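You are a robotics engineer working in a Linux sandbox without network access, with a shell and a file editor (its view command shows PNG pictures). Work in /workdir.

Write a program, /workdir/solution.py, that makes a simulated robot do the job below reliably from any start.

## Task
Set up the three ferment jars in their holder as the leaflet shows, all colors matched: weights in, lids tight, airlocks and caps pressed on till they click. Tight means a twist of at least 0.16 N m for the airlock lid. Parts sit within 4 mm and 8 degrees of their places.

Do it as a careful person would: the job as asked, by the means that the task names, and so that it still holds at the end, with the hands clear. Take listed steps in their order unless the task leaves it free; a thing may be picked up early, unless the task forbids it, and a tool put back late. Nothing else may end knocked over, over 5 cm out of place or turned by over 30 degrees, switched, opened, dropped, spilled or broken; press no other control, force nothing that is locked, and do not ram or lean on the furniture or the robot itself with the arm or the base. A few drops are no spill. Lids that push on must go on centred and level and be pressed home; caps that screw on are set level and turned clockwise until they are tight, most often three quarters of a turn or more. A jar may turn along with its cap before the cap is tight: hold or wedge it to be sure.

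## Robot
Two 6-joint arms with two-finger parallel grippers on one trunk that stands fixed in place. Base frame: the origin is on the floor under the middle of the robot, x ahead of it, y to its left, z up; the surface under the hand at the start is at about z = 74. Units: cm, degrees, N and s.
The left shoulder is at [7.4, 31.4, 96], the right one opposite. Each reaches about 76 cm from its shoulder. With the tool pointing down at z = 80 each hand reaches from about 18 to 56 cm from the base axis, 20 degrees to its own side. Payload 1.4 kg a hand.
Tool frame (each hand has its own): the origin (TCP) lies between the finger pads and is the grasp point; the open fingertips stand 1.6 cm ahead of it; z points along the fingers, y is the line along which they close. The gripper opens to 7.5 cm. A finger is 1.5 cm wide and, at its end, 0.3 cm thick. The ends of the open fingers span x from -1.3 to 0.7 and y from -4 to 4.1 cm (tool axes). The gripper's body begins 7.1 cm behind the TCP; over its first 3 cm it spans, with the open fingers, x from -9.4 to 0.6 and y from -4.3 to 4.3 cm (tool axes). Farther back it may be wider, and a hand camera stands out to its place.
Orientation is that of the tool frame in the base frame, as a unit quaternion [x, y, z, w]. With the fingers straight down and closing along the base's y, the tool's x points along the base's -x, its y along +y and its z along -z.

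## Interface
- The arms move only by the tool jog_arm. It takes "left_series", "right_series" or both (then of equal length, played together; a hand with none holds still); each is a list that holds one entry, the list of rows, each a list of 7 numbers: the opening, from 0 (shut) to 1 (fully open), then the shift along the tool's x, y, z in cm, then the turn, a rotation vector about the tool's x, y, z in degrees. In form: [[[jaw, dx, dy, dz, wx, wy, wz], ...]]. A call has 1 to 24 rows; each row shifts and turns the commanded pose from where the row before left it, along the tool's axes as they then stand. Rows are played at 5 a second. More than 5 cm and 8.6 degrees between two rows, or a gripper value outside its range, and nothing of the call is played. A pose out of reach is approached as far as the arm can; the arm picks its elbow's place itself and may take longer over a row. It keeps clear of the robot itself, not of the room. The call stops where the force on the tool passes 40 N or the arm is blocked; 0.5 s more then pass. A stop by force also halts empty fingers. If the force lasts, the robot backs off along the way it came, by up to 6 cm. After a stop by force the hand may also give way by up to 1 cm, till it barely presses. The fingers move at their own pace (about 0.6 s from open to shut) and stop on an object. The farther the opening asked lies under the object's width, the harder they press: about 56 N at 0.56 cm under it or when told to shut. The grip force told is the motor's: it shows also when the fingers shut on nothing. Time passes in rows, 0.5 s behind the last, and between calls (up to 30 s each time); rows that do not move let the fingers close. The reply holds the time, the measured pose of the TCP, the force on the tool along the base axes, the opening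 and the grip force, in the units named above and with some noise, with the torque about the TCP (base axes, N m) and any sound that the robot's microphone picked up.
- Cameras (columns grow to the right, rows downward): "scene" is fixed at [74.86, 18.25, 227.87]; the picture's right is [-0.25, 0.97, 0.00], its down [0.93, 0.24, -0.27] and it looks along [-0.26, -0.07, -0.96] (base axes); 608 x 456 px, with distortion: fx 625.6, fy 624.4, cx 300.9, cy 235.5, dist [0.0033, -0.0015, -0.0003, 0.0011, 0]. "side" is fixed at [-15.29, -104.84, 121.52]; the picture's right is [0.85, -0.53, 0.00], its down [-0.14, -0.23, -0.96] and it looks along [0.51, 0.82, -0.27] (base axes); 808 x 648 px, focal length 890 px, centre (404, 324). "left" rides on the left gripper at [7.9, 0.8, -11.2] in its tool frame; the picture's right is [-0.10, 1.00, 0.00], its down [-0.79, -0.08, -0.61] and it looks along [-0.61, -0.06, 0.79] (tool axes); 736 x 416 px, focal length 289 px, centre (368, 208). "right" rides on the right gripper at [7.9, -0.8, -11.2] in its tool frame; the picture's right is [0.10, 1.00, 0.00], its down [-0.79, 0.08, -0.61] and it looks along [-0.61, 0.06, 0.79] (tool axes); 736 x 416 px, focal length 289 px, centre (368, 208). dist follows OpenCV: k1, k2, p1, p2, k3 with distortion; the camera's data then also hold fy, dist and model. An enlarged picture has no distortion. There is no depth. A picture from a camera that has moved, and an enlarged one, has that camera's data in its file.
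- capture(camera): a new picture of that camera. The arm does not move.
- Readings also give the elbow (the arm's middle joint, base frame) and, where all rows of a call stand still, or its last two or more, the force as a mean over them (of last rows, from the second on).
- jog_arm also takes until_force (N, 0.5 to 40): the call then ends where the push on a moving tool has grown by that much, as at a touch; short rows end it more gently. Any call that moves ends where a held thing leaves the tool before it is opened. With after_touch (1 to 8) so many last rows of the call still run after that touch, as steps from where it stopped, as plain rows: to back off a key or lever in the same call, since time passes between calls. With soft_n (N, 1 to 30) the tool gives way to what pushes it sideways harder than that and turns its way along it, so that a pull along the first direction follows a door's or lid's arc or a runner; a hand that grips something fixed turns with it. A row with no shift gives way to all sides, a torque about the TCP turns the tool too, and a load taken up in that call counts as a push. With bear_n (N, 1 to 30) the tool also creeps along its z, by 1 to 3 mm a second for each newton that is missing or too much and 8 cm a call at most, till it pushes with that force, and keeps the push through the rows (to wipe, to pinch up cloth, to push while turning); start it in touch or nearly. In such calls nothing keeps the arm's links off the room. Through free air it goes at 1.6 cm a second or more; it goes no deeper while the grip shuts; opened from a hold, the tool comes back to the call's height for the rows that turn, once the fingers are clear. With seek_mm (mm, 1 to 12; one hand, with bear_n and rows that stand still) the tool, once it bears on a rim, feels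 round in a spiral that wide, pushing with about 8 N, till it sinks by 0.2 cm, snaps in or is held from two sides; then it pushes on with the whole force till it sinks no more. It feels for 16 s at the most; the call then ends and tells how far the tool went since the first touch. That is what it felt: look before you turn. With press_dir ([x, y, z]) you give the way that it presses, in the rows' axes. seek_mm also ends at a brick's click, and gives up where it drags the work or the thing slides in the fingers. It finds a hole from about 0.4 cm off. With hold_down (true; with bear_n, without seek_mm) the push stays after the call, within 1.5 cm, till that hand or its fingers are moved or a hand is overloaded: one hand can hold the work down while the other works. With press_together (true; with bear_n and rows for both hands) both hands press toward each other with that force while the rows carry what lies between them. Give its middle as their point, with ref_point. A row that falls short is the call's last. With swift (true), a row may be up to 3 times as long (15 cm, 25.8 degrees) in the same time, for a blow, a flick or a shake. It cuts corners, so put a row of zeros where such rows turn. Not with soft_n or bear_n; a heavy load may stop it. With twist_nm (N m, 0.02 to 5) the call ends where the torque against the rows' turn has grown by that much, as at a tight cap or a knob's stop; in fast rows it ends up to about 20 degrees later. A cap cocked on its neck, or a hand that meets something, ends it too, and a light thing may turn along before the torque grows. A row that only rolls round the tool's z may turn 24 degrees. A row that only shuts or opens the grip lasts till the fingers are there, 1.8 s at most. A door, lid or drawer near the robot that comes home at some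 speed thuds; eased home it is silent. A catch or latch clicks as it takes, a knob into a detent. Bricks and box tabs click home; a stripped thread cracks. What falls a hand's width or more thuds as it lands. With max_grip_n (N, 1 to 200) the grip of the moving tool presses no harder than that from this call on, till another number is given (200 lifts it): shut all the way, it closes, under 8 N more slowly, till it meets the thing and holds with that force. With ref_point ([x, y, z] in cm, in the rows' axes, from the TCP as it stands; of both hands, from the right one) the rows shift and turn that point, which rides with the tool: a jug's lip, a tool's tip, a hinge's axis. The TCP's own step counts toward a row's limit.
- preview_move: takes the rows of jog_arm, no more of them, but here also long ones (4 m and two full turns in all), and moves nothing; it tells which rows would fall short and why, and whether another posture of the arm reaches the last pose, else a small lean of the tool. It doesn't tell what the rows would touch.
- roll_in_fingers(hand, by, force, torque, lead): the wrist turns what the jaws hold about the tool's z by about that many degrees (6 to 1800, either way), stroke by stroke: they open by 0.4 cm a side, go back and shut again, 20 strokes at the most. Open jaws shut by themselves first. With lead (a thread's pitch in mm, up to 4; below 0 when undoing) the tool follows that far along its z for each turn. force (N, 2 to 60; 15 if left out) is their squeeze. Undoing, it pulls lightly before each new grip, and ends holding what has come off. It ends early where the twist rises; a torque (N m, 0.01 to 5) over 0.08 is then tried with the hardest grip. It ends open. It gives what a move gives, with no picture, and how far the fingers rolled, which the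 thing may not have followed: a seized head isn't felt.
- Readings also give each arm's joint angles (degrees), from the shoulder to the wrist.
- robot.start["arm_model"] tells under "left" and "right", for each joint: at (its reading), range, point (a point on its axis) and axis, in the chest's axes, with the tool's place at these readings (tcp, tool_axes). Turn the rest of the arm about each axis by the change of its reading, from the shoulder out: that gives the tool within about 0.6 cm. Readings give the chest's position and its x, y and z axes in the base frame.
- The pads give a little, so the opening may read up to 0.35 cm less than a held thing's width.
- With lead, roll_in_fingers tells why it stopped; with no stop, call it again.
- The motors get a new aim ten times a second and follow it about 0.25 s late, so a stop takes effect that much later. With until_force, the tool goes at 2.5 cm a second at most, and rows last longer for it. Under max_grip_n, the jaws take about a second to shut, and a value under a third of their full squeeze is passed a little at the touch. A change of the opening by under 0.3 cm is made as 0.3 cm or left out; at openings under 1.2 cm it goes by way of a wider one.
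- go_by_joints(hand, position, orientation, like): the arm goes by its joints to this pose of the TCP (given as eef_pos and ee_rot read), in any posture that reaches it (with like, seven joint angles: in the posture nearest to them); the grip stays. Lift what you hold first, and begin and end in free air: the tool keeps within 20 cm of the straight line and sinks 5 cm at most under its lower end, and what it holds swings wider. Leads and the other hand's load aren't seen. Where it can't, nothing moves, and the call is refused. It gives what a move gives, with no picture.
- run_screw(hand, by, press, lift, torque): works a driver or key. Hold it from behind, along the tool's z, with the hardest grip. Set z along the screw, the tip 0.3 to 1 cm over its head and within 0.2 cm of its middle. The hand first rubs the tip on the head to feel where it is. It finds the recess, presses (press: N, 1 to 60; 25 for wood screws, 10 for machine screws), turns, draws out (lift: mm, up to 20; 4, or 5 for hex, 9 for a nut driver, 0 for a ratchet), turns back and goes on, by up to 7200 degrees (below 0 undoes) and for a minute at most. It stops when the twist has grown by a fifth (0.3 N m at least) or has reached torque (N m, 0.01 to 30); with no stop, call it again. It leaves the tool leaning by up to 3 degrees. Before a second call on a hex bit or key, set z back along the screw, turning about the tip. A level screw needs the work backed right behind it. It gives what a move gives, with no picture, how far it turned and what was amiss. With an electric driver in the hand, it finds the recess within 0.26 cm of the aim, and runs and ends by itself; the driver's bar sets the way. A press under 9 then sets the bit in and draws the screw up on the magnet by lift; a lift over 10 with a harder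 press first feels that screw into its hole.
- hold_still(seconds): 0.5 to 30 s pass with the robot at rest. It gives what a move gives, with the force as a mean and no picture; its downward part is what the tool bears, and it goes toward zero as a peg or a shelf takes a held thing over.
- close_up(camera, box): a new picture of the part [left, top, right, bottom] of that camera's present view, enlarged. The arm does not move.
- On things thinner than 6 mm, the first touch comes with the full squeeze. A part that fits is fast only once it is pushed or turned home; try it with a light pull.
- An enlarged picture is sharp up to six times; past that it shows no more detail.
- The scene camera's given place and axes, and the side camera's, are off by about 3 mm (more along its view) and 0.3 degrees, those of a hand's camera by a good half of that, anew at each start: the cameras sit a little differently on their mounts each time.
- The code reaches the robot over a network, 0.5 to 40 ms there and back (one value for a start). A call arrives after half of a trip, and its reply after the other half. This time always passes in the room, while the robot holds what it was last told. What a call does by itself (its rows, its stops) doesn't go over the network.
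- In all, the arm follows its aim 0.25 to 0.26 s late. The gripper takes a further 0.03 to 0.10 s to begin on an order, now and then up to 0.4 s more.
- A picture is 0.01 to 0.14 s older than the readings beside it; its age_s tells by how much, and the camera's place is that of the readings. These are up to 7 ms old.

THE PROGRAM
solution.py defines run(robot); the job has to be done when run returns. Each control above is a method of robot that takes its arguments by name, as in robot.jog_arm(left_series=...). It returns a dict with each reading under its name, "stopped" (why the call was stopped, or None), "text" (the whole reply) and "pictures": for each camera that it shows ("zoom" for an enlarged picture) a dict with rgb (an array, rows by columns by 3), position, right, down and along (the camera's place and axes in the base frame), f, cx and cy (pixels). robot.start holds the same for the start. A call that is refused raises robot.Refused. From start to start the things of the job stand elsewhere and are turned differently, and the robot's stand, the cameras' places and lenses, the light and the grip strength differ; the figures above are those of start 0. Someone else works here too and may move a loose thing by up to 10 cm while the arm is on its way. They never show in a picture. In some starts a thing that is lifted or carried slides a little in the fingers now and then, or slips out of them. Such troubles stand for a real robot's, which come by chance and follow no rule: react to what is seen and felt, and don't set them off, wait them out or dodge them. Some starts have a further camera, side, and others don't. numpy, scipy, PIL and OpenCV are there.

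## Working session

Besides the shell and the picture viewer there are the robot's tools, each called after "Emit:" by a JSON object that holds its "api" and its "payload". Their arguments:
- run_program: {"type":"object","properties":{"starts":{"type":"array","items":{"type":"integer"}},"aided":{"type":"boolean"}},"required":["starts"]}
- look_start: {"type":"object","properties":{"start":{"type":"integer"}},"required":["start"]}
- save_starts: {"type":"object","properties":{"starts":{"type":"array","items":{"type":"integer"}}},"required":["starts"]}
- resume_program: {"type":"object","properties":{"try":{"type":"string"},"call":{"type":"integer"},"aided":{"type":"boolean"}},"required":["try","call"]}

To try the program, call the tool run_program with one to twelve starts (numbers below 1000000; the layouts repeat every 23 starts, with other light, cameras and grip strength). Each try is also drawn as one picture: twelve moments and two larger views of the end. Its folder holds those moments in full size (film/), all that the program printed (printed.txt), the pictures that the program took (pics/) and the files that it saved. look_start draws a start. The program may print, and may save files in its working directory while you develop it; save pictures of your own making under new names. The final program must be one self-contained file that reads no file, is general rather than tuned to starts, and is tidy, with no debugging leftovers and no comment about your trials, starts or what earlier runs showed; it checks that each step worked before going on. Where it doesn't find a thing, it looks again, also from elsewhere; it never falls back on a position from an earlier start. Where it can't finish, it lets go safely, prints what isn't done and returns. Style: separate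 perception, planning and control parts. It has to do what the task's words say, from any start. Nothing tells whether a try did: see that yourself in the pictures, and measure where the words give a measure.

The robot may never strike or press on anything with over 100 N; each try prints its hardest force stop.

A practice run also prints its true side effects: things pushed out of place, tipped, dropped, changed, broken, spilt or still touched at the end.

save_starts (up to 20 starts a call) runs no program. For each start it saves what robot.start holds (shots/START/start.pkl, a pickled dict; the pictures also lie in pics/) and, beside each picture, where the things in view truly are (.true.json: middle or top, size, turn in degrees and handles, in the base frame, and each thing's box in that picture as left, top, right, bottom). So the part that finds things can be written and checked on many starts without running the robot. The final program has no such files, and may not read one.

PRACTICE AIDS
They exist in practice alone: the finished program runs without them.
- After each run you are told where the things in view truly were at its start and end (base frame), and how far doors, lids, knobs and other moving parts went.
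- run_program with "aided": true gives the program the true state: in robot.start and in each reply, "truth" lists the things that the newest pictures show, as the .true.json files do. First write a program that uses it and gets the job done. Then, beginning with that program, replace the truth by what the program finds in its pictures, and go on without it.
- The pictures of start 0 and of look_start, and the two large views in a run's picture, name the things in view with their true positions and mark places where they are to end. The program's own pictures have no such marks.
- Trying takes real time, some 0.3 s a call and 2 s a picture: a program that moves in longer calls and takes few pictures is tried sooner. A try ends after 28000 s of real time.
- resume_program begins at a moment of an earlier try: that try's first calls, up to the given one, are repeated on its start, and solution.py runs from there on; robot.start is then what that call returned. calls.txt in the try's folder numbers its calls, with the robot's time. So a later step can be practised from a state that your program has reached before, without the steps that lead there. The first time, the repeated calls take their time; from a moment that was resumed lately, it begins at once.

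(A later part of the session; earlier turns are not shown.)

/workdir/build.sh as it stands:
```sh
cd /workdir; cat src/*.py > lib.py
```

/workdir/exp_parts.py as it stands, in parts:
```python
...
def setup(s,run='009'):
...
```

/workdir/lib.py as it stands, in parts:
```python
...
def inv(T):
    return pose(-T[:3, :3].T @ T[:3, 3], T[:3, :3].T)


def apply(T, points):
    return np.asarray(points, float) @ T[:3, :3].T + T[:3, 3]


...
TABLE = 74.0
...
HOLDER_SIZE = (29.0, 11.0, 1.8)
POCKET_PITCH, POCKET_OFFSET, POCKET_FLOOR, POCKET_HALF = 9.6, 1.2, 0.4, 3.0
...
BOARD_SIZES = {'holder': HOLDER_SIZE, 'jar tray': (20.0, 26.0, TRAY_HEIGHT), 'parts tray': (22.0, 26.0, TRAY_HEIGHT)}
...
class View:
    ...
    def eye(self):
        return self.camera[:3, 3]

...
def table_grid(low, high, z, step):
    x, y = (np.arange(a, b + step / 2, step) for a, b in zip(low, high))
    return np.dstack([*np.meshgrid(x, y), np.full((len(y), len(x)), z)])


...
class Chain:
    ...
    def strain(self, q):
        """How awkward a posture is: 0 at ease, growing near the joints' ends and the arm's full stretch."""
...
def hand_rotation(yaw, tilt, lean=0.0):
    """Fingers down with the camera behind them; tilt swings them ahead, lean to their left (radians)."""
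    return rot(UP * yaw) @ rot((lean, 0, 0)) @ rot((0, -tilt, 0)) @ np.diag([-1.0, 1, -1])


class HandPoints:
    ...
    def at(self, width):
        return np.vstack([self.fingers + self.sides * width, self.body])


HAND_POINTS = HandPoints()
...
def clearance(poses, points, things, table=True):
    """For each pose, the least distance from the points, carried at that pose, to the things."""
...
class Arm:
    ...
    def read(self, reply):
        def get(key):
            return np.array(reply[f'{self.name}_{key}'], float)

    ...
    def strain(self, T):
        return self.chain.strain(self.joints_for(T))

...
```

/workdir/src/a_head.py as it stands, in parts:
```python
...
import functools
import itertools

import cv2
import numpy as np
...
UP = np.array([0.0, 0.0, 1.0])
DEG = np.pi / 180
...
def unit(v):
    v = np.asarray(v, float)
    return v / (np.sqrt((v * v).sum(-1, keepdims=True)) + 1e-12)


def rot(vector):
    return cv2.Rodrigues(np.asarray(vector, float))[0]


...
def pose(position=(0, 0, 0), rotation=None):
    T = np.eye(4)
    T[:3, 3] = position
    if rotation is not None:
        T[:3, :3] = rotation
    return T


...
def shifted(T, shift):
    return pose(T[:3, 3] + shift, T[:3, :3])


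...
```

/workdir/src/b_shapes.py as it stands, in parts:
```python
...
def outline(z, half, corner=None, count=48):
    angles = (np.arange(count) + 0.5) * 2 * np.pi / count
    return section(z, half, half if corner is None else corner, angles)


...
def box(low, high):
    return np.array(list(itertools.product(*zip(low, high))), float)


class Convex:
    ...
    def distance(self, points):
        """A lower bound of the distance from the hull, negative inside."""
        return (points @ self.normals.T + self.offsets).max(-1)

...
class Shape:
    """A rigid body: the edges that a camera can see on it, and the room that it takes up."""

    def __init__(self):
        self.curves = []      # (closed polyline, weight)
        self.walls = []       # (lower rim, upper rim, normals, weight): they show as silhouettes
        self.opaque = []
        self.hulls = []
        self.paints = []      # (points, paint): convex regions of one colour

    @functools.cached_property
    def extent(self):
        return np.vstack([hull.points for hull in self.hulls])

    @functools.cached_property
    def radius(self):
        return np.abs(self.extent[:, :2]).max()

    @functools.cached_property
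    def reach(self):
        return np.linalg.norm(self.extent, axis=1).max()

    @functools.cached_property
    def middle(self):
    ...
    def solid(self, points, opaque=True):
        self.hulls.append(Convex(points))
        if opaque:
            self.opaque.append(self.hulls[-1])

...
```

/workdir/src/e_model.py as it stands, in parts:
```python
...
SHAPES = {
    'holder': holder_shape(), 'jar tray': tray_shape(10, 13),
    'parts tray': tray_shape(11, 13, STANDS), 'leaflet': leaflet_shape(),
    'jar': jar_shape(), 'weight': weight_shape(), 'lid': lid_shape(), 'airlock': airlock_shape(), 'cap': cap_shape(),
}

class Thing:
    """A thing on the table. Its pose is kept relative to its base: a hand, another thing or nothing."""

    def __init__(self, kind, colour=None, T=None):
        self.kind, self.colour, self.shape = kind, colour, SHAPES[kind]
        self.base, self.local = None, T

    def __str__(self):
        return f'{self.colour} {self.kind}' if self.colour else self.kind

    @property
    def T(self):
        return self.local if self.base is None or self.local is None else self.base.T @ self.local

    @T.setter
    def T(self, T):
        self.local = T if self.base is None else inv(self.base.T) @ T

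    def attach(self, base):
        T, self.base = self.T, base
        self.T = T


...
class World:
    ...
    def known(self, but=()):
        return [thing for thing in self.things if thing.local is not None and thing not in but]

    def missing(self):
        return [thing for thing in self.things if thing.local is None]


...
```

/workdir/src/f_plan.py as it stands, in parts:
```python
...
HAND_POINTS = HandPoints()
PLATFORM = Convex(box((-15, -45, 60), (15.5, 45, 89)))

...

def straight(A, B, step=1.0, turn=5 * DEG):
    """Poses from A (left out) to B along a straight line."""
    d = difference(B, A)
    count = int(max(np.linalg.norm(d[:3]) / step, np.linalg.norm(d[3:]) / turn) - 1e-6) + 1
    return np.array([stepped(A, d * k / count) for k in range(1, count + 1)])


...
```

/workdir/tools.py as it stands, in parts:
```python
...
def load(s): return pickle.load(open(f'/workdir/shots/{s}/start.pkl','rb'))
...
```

```bash
cd /workdir && df -h . | tail -1 && cat > src/f_tasks.py <<'E'


# ======================================================================================
# Planning: which hand takes a part, how, and whether it sets it down on the way
# ======================================================================================

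PINCH = np.array([0.1, 0.0, 1.0])       # the point between the pads that comes onto a part's axis
LOOK_BACK = 4.5                         # how far from a part the hand stops to look
REGRASP_COST = 1.5


def hand_rotations(yaws, tilt):
    return np.array([hand_rotation(yaw * DEG, tilt * DEG) for yaw in yaws])


def moved(poses, shift):
    poses = poses.copy()
    poses[..., :3, 3] += shift
    return poses


def way_out(poses):
    """The direction in which the hand leaves a grasp: up, and back along its fingers."""
    y, z = poses[..., :3, 1], poses[..., :3, 2]
    return unit(UP - y * y[..., 2:] - z)


def spins(kind):
    """The turns about its axis that leave a part as it was."""
    return np.array([pose(rotation=rot(UP * a * DEG)) for a in range(0, 360, 90 if kind == 'jar' else 10)])


class Grip:
    """One way to hold a part: offsets are the hand's poses in the part's frame, all round its axis."""

    def __init__(self, kind, height, width, tilt, turn=0, cost=0.0, final=True):
        R = hand_rotation(turn * DEG, tilt * DEG)
        self.offsets = spins(kind) @ pose(height * UP - R @ PINCH, R)
        self.height, self.width, self.tilt, self.final = height, width, tilt, final
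        self.cost = cost + 0.4 * (min(abs(tilt - 10), 70) / 45) ** 2


GRIPS = {
    'jar': [Grip('jar', 9.8, 5.1, tilt, turn) for tilt in range(0, 50, 7) for turn in range(0, 90, 15)],
    'weight': [Grip('weight', 2.45, 1.3, tilt) for tilt in range(0, 56, 5)],
    'lid': [Grip('lid', 1.05, 5.76, tilt) for tilt in range(0, 56, 5)],
    'cap': [Grip('cap', 1.0, 3.9, tilt) for tilt in range(0, 61, 5)],
    'airlock': [Grip('airlock', height, width, tilt, 0, cost, height > 2)
                for height, width, cost in ((5.6, 3.2, 0), (4.4, 3.2, 0.1), (3.1, 3.2, 0.3), (0.6, 1.0, 0.8))
                for tilt in np.r_[0:82:7.5, 90:150:15, -135:-44:15]],
}


def reach_cost(arm, poses, rise):
    """How awkward it is for the arm to be at each pose and to rise from there."""
    cost = np.full(len(poses), np.inf)
    hanging = poses[:, 2, 2] < -0.1
    cost[hanging] = np.maximum(arm.strain(poses[hanging]), arm.strain(moved(poses[hanging], rise * UP)))
    return cost


def room_at(poses, opening, things):
    """The hand's clearance on its way into each pose. It may come nearer to what it only stands on."""
    way = np.concatenate([moved(poses, back * way_out(poses)) for back in (0, 1.5, 4)])
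    points = HAND_POINTS.at(opening)
    boards = [thing for thing in things if thing.kind in BOARD_SIZES]
    room = np.minimum(clearance(way, points, boards) + 0.5,
                      clearance(way, points, [thing for thing in things if thing not in boards], False))
    return room.reshape(3, -1).min(0)


def pose_cost(arm, poses, width, things, rise):
    cost = reach_cost(arm, poses, rise)
    within = cost < 5
    cost[~within] = np.inf
    if within.any():
        room = room_at(poses[within], width + 1.2, things)
        cost[within] += np.where(room > -0.4, 3 * np.maximum(0, 0.8 - room) ** 2, np.inf)
    return cost


def widest_opening(T, width, things):
    openings = np.minimum(width + np.array([2.4, 2.0, 1.6, 1.2, 0.9]), 7.45)
    return max(openings, key=lambda opening: min(room_at(T[None], opening, things)[0], (opening - width) / 2))


def seat_choices(part, seat):
    """Where a part may be let go, each with its cost: a weight may drop the last bit into its jar."""
    drops = (0.1, 0.45, 0.8, 1.2) if part.kind == 'weight' else (0,)
    return [(shifted(seat, drop * UP), drop) for drop in drops]


def best_pose(arm, part, offsets, width, things, seat=None):
    """The cheapest of these hand poses, with the part where it is or at a seat. Gives cost, pose and drop."""
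    spec = SPECS[part.kind]
    choices = [(part.T, 0)] if seat is None else seat_choices(part, seat)
    best = (np.inf, None, 0)
    for T, drop in choices:
        if best[0] > drop:
            cost = drop + pose_cost(arm, T @ offsets, width, things, 2.5 if seat is None else spec.travel - drop + 1.5)
            best = min(best, (cost.min(), T @ offsets[cost.argmin()], drop), key=lambda option: option[0])
    return best


def free_spots(part, things):
    """Poses in which a part may rest on the bare table between two grasps, each with its cost."""
    grid = table_grid((24, -36), (52, 48), TABLE, 4.0).reshape(-1, 3)
    ring = np.vstack([outline(0.3, radius, count=16) for radius in (1, 3.2, 5.5)])
    room = clearance(np.array([pose(spot) for spot in grid]), ring, things, False)
    if part.kind == 'airlock':
        turns = [rot(UP * yaw * DEG) @ rot((0, 90 * DEG, 0)) for yaw in range(0, 360, 30)]
        rests = [pose(part.shape.radius * UP - R @ part.shape.middle, R) for R in turns]
    else:
        rests = [pose(rotation=rot(UP * yaw * DEG)) for yaw in range(0, 90, 30 if part.kind == 'jar' else 90)]
    poses = np.array([shifted(T, spot) for spot in grid[room > 0.5] for T in rests])
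    return poses, np.repeat(0.15 * (3 - room[room > 0.5]), len(rests))


class Move(NamedTuple):
    """An arm takes a part with a grip, to its seat or else to a spot on the table."""
    cost: float
    arm: object = None
    grip: Grip = None
    spot: np.ndarray = None


def plan_move(arms, part, seat, things):
    """The next move for a part: straight to its seat, or by way of the table for a better grasp."""
    picks, places = {}, {}
    for arm, grip in itertools.product(arms, GRIPS[part.kind]):
        picks[arm, grip] = grip.cost / 2 + best_pose(arm, part, grip.offsets, grip.width, things)[0]
        places[arm, grip] = grip.cost / 2 + best_pose(arm, part, grip.offsets, grip.width, things, seat)[0] if grip.final else np.inf
    best = min((Move(picks[key] + places[key], *key) for key in picks), key=lambda move: move.cost)
    if best.cost <= min(picks.values()) + min(places.values()) + REGRASP_COST:
        return best
    spots, spot_costs = free_spots(part, things)
    spot_costs = spot_costs + 0.01 * np.linalg.norm(spots[:, :2, 3] - (part.T[:2, 3] + seat[:2, 3]) / 2, axis=1)

    def leg(costs):
        """The likeliest arms and grips, and what each costs together with holding the part at each spot."""
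        keys = []
        for arm, steep in itertools.product(arms, (False, True)):
            own = [key for key in costs if key[0] is arm and (key[1].tilt >= 60) == steep and np.isfinite(costs[key])]
            keys += sorted(own, key=costs.get)[:6]
        totals = np.full((len(keys) + 1, len(spots)), np.inf)
        for total, (arm, grip) in zip(totals, keys):
            poses = spots[:, None] @ grip.offsets
            lowest = (poses[:24, :, 2, :3] @ HAND_POINTS.at(grip.width + 1.2).T).min(-1) + poses[:24, :, 2, 3] - TABLE
            usable = np.resize(lowest, poses.shape[:2]) > 0.1
            cost = np.full(usable.shape, np.inf)
            cost[usable] = reach_cost(arm, poses[usable], 2.5) + 3 * np.maximum(0, 0.3 - np.resize(lowest, usable.shape)[usable]) ** 2
            total[:] = costs[arm, grip] + grip.cost / 2 + cost.min(1)
        return keys, totals

    (first, there), (second, onward) = leg(picks), leg(places)
    totals = there.min(0) + onward.min(0) + spot_costs + REGRASP_COST
    for i in np.argsort(totals)[:40]:
        if totals[i] >= best.cost:
            break
        legs = (first[there[:, i].argmin()], second[onward[:, i].argmin()])
        cost = picks[legs[0]] + places[legs[1]] + spot_costs[i] + REGRASP_COST
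        cost += sum(grip.cost / 2 + pose_cost(arm, spots[i] @ grip.offsets, grip.width, things, 2.5).min() for arm, grip in legs)
        if cost < best.cost:
            best = Move(cost, *legs[0], spots[i])
    return best


def plan_next(arms, world, parts):
    """Of these parts, the one to fit next: that which the others would hinder the most if they went first."""
    def urgency(part):
        now = plan_move(arms, part, world.seat(part), world.known([part])).cost
        others = [Thing(other.kind, T=world.seat(other)) for other in parts if other is not part]
        later = plan_move(arms, part, world.seat(part), world.known(parts) + others).cost
        distance = min(np.linalg.norm((world.seat(part)[:3, 3] - arm.chain.points[0])[:2]) for arm in arms)
        return min(later, 20) - min(now, 25) + 0.02 * distance

    return parts[0] if len(parts) == 1 else max(parts, key=urgency)
E
python3 - <<'E'
p='src/a_head.py'; s=open(p).read()
s=s.replace("import itertools\n","import itertools\nfrom typing import NamedTuple\n")
open(p,'w').write(s)
p='src/e_model.py'; s=open(p).read()
s=s.replace('''class Thing:
''','''class Spec(NamedTuple):
    """How a kind of part goes onto the thing below it. Heights are of its foot above that thing's foot."""
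    below: str
    seat: float
    entry: float
    squeeze: float
    weight: float

    @property
    def travel(self):
        return self.entry - self.seat


SPECS = {
    'jar': Spec('holder', POCKET_FLOOR, HOLDER_SIZE[2], 40, 2.0),
    'weight': Spec('jar', 7.0, 10.8, 25, 0.4),
    'lid': Spec('jar', 9.3, 10.8, 25, 0.15),
    'airlock': Spec('lid', 1.2, 2.6, 35, 0.1),
    'cap': Spec('airlock', 5.9, 7.0, 25, 0.05),
}


class Thing:
''')
s=s.replace('''        self.kind, self.colour, self.shape = kind, colour, SHAPES[kind]
        self.base, self.local = None, T
''','''        self.kind, self.colour = kind, colour
        self.base, self.local, self.fitted = None, T, False

    @property
    def shape(self):
        return SHAPES[self.kind]
''')
s=s.replace('''    def missing(self):
''','''    def place_of(self, part):
        """The part's place in the row of three."""
        return self.parts[part.kind].index(part)

    def below(self, part):
        kind = SPECS[part.kind].below
        return self.holder if kind == 'holder' else self.parts[kind][self.place_of(part)]

    def seat(self, part, below=None):
        """The pose in which a part is to end, given that of the thing below it."""
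        x, y = ((self.place_of(part) - 1) * POCKET_PITCH, POCKET_OFFSET) if part.kind == 'jar' else (0, 0)
        return (self.below(part).T if below is None else below) @ pose((x, y, SPECS[part.kind].seat))

    def missing(self):
''')
open(p,'w').write(s)
E
sh build.sh; cat > exp_plan.py <<'E'
from exp_parts import *
for s in map(int,sys.argv[1:]):
    w,eyes,shots,T=setup(s); arms=[shots[3].camera,shots[6].camera]
    for t,P in zip(w.things,pickle.load(open(f'tmp/world{s}.pkl','rb'))): t.T=P
    t0=time.time(); print(s)
    for kind in w.KINDS:
        todo=list(w.parts[kind]); o=[]
        while todo:
            p=plan_next(arms,w,todo); todo.remove(p); d=str(p.colour)[0]+':'
            for k in range(3):
                m=plan_move(arms,p,w.seat(p),w.known([p]))
                d+=' %s h%.1f t%.0f c%.1f'%(m.arm.name[0],m.grip.height,m.grip.tilt,m.cost)
                if m.spot is None: break
                p.T=m.spot; d+=' ->(%.0f,%.0f)'%tuple(m.spot[:2,3])
            p.T=w.seat(p); o.append(d)
        print('  ',kind,' | '.join(o),'%.0fs'%(time.time()-t0))
E
python3 exp_plan.py 23 24 > tmp/o1 & python3 exp_plan.py 25 27 >tmp/o2; wait; cat tmp/o1 tmp/o2
```

```text
/dev/vda        252G  2.0G   80G   3% /
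23
   jar o: l h9.8 t28 c0.1 | p: l h9.8 t21 c0.0 | g: l h9.8 t28 c0.1 21s
   weight N: l h2.5 t30 c1.4 | N: l h2.5 t30 c1.4 | N: l h2.5 t30 c1.4 89s
   lid o: l h1.1 t45 c0.4 | p: l h1.1 t25 c0.3 | g: r h1.1 t20 c0.1 115s
   airlock o: r h5.6 t60 c0.6 | p: r h5.6 t68 c0.7 | g: r h5.6 t-45 c1.8 171s
   cap o: l h1.0 t20 c0.0 | p: r h1.0 t40 c0.6 | g: r h1.0 t25 c0.1 187s
24
   jar o: l h9.8 t35 c0.2 | p: l h9.8 t35 c0.1 | g: l h9.8 t35 c0.1 15s
   weight N: l h2.5 t30 c1.4 | N: l h2.5 t30 c1.4 | N: l h2.5 t30 c1.4 66s
   lid o: r h1.1 t50 c0.5 | p: l h1.1 t40 c0.2 | g: r h1.1 t45 c0.4 91s
   airlock o: r h3.1 t120 c3.5 ->(34,-7) r h5.6 t52 c0.4 | p: r h5.6 t52 c0.4 | g: r h5.6 t135 c3.2 ->(34,-7) r h5.6 t52 c0.4 160s
   cap o: l h1.0 t35 c0.5 | p: r h1.0 t50 c0.7 | g: l h1.0 t40 c0.3 171s
25
   jar o: l h9.8 t42 c0.2 | p: l h9.8 t28 c0.1 | g: l h9.8 t49 c0.7 19s
   weight N: l h2.5 t40 c1.5 | N: l h2.5 t30 c1.4 | N: l h2.5 t30 c1.4 66s
   lid o: r h1.1 t50 c1.3 | p: r h1.1 t40 c0.4 | g: r h1.1 t20 c0.0 85s
   airlock o: r h4.4 t-45 c3.1 ->(34,19) l h5.6 t52 c0.4 | g: r h5.6 t-45 c0.8 | p: r h5.6 t75 c2.4 139s
   cap o: l h1.0 t50 c0.5 | p: r h1.0 t45 c0.7 | g: r h1.0 t30 c0.1 151s
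27
   jar o: l h9.8 t35 c0.2 | p: l h9.8 t28 c0.1 | g: l h9.8 t28 c0.1 19s
   weight N: l h2.5 t40 c1.5 | N: l h2.5 t30 c1.4 | N: l h2.5 t30 c1.4 65s
   lid o: l h1.1 t50 c1.0 | p: l h1.1 t35 c0.5 | g: r h1.1 t40 c0.6 85s
   airlock o: r h5.6 t120 c3.2 ->(26,9) l h5.6 t52 c0.4 | p: l h5.6 t-45 c0.9 | g: r h0.6 t120 c4.1 ->(34,-7) r h5.6 t52 c0.4 175s
   cap o: l h1.0 t45 c0.4 | p: l h1.0 t50 c0.8 | g: l h1.0 t35 c0.6 188s
```

```bash
cd /workdir && python3 - <<'E'
p='src/f_plan.py'; s=open(p).read()
a=s.index("PLATFORM = Convex"); b=s.index("def straight")
s=s[:a]+'''PLATFORM = Shape()
PLATFORM.solid(box((-15, -45, 60), (15.5, 45, 89)))


def clearance(poses, points, things, table=True):
    """For each pose, the least distance (up to 2) from the points, carried at that pose, to the things."""
    world = poses[:, :3, :3] @ points.T + poses[:, :3, 3:]
    low, high = world.min(2), world.max(2)
    least = np.minimum(2.0, low[:, 2] - TABLE if table else np.full(len(poses), 2.0))
    for shape, T in [(PLATFORM, np.eye(4))] + [(thing.shape, thing.T) for thing in things]:
        corners = apply(T, shape.corners)
        first, last = corners.min(0) - 2, corners.max(0) + 2
        near = np.flatnonzero(((low < last) & (high > first)).all(1))
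        if len(near):
            rows, columns = np.nonzero(((world[near] > first[:, None]) & (world[near] < last[:, None])).all(1))
            local = apply(inv(T), world[near[rows], :, columns])
            np.minimum.at(least, near[rows], np.min([hull.distance(local) for hull in shape.hulls], axis=0))
    return least


'''+s[b:]
open(p,'w').write(s)
p='src/b_shapes.py'; s=open(p).read()
s=s.replace('''    @functools.cached_property
    def radius(self):''','''    @functools.cached_property
    def corners(self):
        return box(self.extent.min(0), self.extent.max(0))

    @functools.cached_property
    def radius(self):''')
s=s.replace("return (points @ self.normals.T + self.offsets).max(-1)","return (self.normals @ points.T + self.offsets[:, None]).max(0)")
open(p,'w').write(s)

p='src/f_tasks.py'; s=open(p).read()
a=s.index("def room_at"); b=s.index("def free_spots")
s=s[:a]+'''def room_at(poses, opening, things):
    """The hand's clearance on its way into each pose. It may come nearer to what bears the part."""
    way = np.concatenate([moved(poses, back * way_out(poses)) for back in (0, 1.5, 4)])
    points = HAND_POINTS.at(opening)
    bearing = [thing for thing in things if thing.kind in BOARD_SIZES
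               or np.linalg.norm(thing.T[:2, 3] - apply(poses[0], PINCH)[:2]) < 1]
    room = np.minimum(clearance(way, points, bearing) + 0.5,
                      clearance(way, points, [thing for thing in things if thing not in bearing], False))
    return room.reshape(3, -1).min(0)


def best_pose(arm, poses, opening, things, rise):
    """The cost of the easiest of these hand poses, and that pose."""
    cost = reach_cost(arm, poses, rise)
    order = np.argsort(cost)[:(cost < 5).sum()]
    best = (np.inf, None)
    for some in np.split(order, [3, 9]):
        if len(some) and cost[some[0]] < best[0] - 0.05:
            room = room_at(poses[some], opening, things)
            total = cost[some] + np.where(room > -0.4, 3 * np.maximum(0, 0.8 - room) ** 2, np.inf)
            best = min(best, (total.min(), poses[some[total.argmin()]]), key=first)
    return best


def best_grasp(arm, grip, T, things):
    return best_pose(arm, T @ grip.offsets, grip.width + 1.2, things, 2.5)


def best_release(arm, kind, offsets, width, seat, things):
    """The same for letting go at a seat, with the height from which a weight drops the last bit."""
    best = (np.inf, None, 0)
    for drop in (0.1, 0.45, 0.8, 1.2) if kind == 'weight' else (0,):
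        if drop < best[0]:
            cost, T = best_pose(arm, shifted(seat, drop * UP) @ offsets, width + 0.8, things, SPECS[kind].travel + 1.5 - drop)
            best = min(best, (cost + drop, T, drop), key=first)
    return best


def widest_opening(T, width, things):
    openings = np.minimum(width + np.array([2.4, 2.0, 1.6, 1.2, 0.9]), 7.45)
    return max(openings, key=lambda opening: min(room_at(T[None], opening, things)[0], (opening - width) / 2))


class Costs:
    """What each arm and grip costs with a part at T: bounds from reach alone, the rest only when asked for."""

    def __init__(self, arms, grips, T, exact):
        poses = T @ np.concatenate([grip.offsets for grip in grips])
        self.bounds = {(arm, grip): grip.cost / 2 + cost.min() for arm in arms
                       for grip, cost in zip(grips, np.split(reach_cost(arm, poses, 2.5), len(grips)))}
        self.of = functools.cache(lambda key: key[1].cost / 2 + exact(*key))


def cheapest(keys, count, *costs):
    """The keys with the lowest sum of these costs, each with that sum."""
    found = []
    for bound, key in sorted(((sum(c.bounds.get(key, np.inf) for c in costs), key) for key in keys), key=first):
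        if bound >= (found[-1][0] - 0.05 if len(found) == count else np.inf):
            break
        found = sorted(found + [(sum(c.of(key) for c in costs), key)], key=first)[:count]
    return [(cost, key) for cost, key in found if np.isfinite(cost)]


'''+s[b:]
a=s.index("def plan_move"); b=s.index("def plan_next")
s=s[:a]+'''def leg_costs(arms, costs, spots):
    """The likeliest arms and grips for one leg, and what each costs when that leg ends at each spot."""
    keys, totals = [], [np.full(len(spots), np.inf)]
    for arm, steep in itertools.product(arms, range(-1, 2)):
        own = [key for key in costs.bounds if key[0] is arm and np.clip(key[1].tilt // 60, -1, 1) == steep]
        for cost, (arm, grip) in cheapest(own, 3, costs):
            poses = spots[:, None] @ grip.offsets
            room = (poses[:12, :, 2, :3] @ HAND_POINTS.at(grip.width + 1.2).T).min(-1) + poses[:12, :, 2, 3] - TABLE
            room = np.resize(room, poses.shape[:2])
            there = np.where(room > 0.1, 3 * np.maximum(0, 0.3 - room) ** 2, np.inf)
            there[room > 0.1] += reach_cost(arm, poses[room > 0.1], 0)
            keys.append((arm, grip))
            totals.insert(-1, cost + grip.cost / 2 + there.min(1))
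    return keys, np.array(totals)


def plan_move(arms, part, seat, things, rough=False):
    """The next move for a part: straight to its seat, or by way of the table for a better grasp."""
    grips = GRIPS[part.kind]
    picks = Costs(arms, grips, part.T, lambda arm, grip: best_grasp(arm, grip, part.T, things)[0])
    places = Costs(arms, [grip for grip in grips if grip.final], seat,
                   lambda arm, grip: best_release(arm, part.kind, grip.offsets, grip.width, seat, things)[0])
    best = min([Move(cost, *key) for cost, key in cheapest(picks.bounds, 1, picks, places)], default=Move(np.inf))
    if best.cost < REGRASP_COST:
        return best
    detour = REGRASP_COST + sum(min(cheapest(c.bounds, 1, c), default=[np.inf])[0] for c in (picks, places))
    if rough or best.cost <= detour:
        return best._replace(cost=min(best.cost, detour))
    spots, crowding = free_spots(part, things)
    extra = REGRASP_COST + crowding + 0.01 * np.linalg.norm(spots[:, :2, 3] - (part.T[:2, 3] + seat[:2, 3]) / 2, axis=1)
    (takers, there), (bringers, onward) = leg_costs(arms, picks, spots), leg_costs(arms, places, spots)
    totals = there.min(0) + onward.min(0) + extra
    for i in np.argsort(totals)[:60]:
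        if totals[i] >= best.cost - 0.05:
            break
        legs = (takers[there[:, i].argmin()], bringers[onward[:, i].argmin()])
        cost = picks.of(legs[0]) + places.of(legs[1]) + extra[i]
        cost += sum(grip.cost / 2 + best_grasp(arm, grip, spots[i], things)[0] for arm, grip in legs)
        best = min(best, Move(cost, *legs[0], spots[i]), key=first)
    return best


'''+s[b:]
s=s.replace("world.known([part])).cost","world.known([part]), True).cost").replace("world.known(parts) + others).cost","world.known(parts) + others, True).cost")
s=s.replace("table_grid((24, -36), (52, 48), TABLE, 4.0)","table_grid((24, -35), (49, 50), TABLE, 5.0)")
s=s.replace("for radius in (1, 3.2, 5.5)","for radius in (1, 3.2, 5.5)").replace("0.15 * (3 - room[room > 0.5])","0.2 * (2 - room[room > 0.5])")
a=s.index("def hand_rotations"); b=s.index("def moved")
s=s[:a]+'''def first(option):
    return option[0]


'''+s[b:]
open(p,'w').write(s)
E
sh build.sh; python3 exp_plan.py 23 24 28 29 > tmp/o1 & python3 exp_plan.py 25 27 32 33 >tmp/o2; wait; cat tmp/o1 tmp/o2
```

```text
23
   jar o: l h9.8 t28 c0.1 | p: l h9.8 t21 c0.0 | g: l h9.8 t28 c0.1 0s
   weight N: l h2.5 t25 c0.2 | N: l h2.5 t25 c0.2 | N: l h2.5 t25 c0.2 3s
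   lid o: l h1.1 t45 c0.4 | p: l h1.1 t25 c0.3 | g: r h1.1 t20 c0.1 5s
   airlock o: r h5.6 t60 c0.6 | p: r h4.4 t60 c0.7 | g: r h5.6 t-45 c1.8 12s
   cap o: l h1.0 t20 c0.0 | p: r h1.0 t40 c0.6 | g: r h1.0 t25 c0.1 13s
24
   jar o: l h9.8 t35 c0.2 | p: l h9.8 t35 c0.1 | g: l h9.8 t35 c0.1 1s
   weight N: l h2.5 t30 c0.2 | N: l h2.5 t25 c0.2 | N: l h2.5 t25 c0.2 4s
   lid o: r h1.1 t50 c0.5 | p: l h1.1 t40 c0.2 | g: r h1.1 t45 c0.4 5s
   airlock o: r h3.1 t120 c3.5 ->(36,-8) r h5.6 t52 c0.4 | p: r h5.6 t52 c0.4 | g: l h5.6 t135 c3.2 ->(27,-7) r h5.6 t52 c0.4 10s
   cap o: l h1.0 t35 c0.5 | p: r h1.0 t50 c0.7 | g: l h1.0 t40 c0.3 11s
28
   jar o: l h9.8 t49 c0.4 | p: l h9.8 t42 c0.3 | g: l h9.8 t49 c0.7 0s
   weight N: l h2.5 t25 c0.2 | N: l h2.5 t25 c0.2 | N: l h2.5 t25 c0.3 4s
   lid o: r h1.1 t40 c0.4 | p: l h1.1 t25 c0.4 | g: l h1.1 t50 c0.8 6s
   airlock o: r h5.6 t120 c3.0 ->(44,-32) r h5.6 t52 c0.4 | p: r h5.6 t60 c1.2 | g: l h5.6 t-45 c0.8 13s
   cap o: l h1.0 t25 c0.1 | p: l h1.0 t35 c0.3 | g: l h1.0 t25 c0.2 14s
29
   jar g: l h9.8 t49 c0.7 | p: l h9.8 t35 c0.1 | o: l h9.8 t49 c0.4 1s
   weight N: l h2.5 t45 c0.6 | N: l h2.5 t30 c0.2 | N: l h2.5 t25 c0.2 3s
   lid g: r h1.1 t5 c2.0 ->(34,-5) l h1.1 t45 c0.3 | p: l h1.1 t45 c0.4 | o: r h1.1 t35 c0.2 5s
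   airlock g: r h0.6 t105 c4.1 ->(31,18) l h5.6 t52 c0.4 | o: r h5.6 t38 c0.2 | p: r h5.6 t120 c3.2 ->(36,-8) r h5.6 t60 c0.5 12s
   cap g: l h1.0 t50 c0.5 | p: l h1.0 t50 c0.7 | o: l h1.0 t25 c0.0 13s
25
   jar o: l h9.8 t35 c0.2 | p: l h9.8 t28 c0.1 | g: l h9.8 t49 c0.7 1s
   weight N: l h2.5 t45 c0.5 | N: l h2.5 t25 c0.2 | N: l h2.5 t25 c0.2 3s
   lid o: r h1.1 t55 c1.3 | p: r h1.1 t40 c0.4 | g: r h1.1 t20 c0.0 5s
   airlock o: r h4.4 t-45 c3.1 ->(36,18) l h5.6 t52 c0.4 | g: r h5.6 t-45 c0.8 | p: r h5.6 t75 c2.4 12s
   cap o: l h1.0 t50 c0.5 | p: r h1.0 t45 c0.7 | g: r h1.0 t30 c0.1 13s
27
   jar o: l h9.8 t35 c0.2 | p: l h9.8 t28 c0.1 | g: l h9.8 t28 c0.1 1s
   weight N: l h2.5 t45 c0.5 | N: l h2.5 t25 c0.2 | N: l h2.5 t25 c0.2 2s
   lid o: l h1.1 t50 c1.0 | p: l h1.1 t40 c0.5 | g: r h1.1 t40 c0.6 4s
   airlock o: r h5.6 t120 c3.2 ->(27,12) l h5.6 t52 c0.4 | p: l h5.6 t-45 c0.9 | g: r h0.6 t120 c4.1 ->(36,-8) r h5.6 t52 c0.4 15s
   cap o: l h1.0 t45 c0.4 | p: l h1.0 t50 c0.8 | g: l h1.0 t35 c0.6 17s
32
   jar o: l h9.8 t42 c0.2 | p: l h9.8 t49 c0.6 | g: l h9.8 t35 c0.1 1s
   weight N: l h2.5 t40 c0.6 | N: l h2.5 t25 c0.2 | N: l h2.5 t25 c0.2 3s
   lid o: l h1.1 t50 c1.0 | p: l h1.1 t35 c0.2 | g: r h1.1 t45 c0.4 4s
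   airlock o: r h5.6 t60 c2.8 ->(21,-12) l h5.6 t52 c0.4 | p: l h5.6 t-45 c2.7 | g: l h3.1 t-45 c1.5 19s
   cap o: l h1.0 t45 c0.3 | p: l h1.0 t55 c1.7 | g: l h1.0 t40 c0.6 22s
33
   jar p: l h9.8 t28 c0.1 | g: l h9.8 t28 c0.1 | o: l h9.8 t35 c0.2 1s
   weight N: l h2.5 t25 c0.2 | N: l h2.5 t30 c0.2 | N: l h2.5 t25 c0.2 3s
   lid p: r h1.1 t5 c0.1 | g: r h1.1 t10 c0.0 | o: r h1.1 t25 c0.2 4s
   airlock p: r h5.6 t68 c2.4 | g: r h0.6 t-90 c4.2 ->(31,3) l h5.6 t60 c0.5 | o: r h5.6 t52 c0.4 14s
   cap p: r h1.0 t20 c0.1 | g: r h1.0 t10 c0.0 | o: r h1.0 t35 c0.2 15s
```

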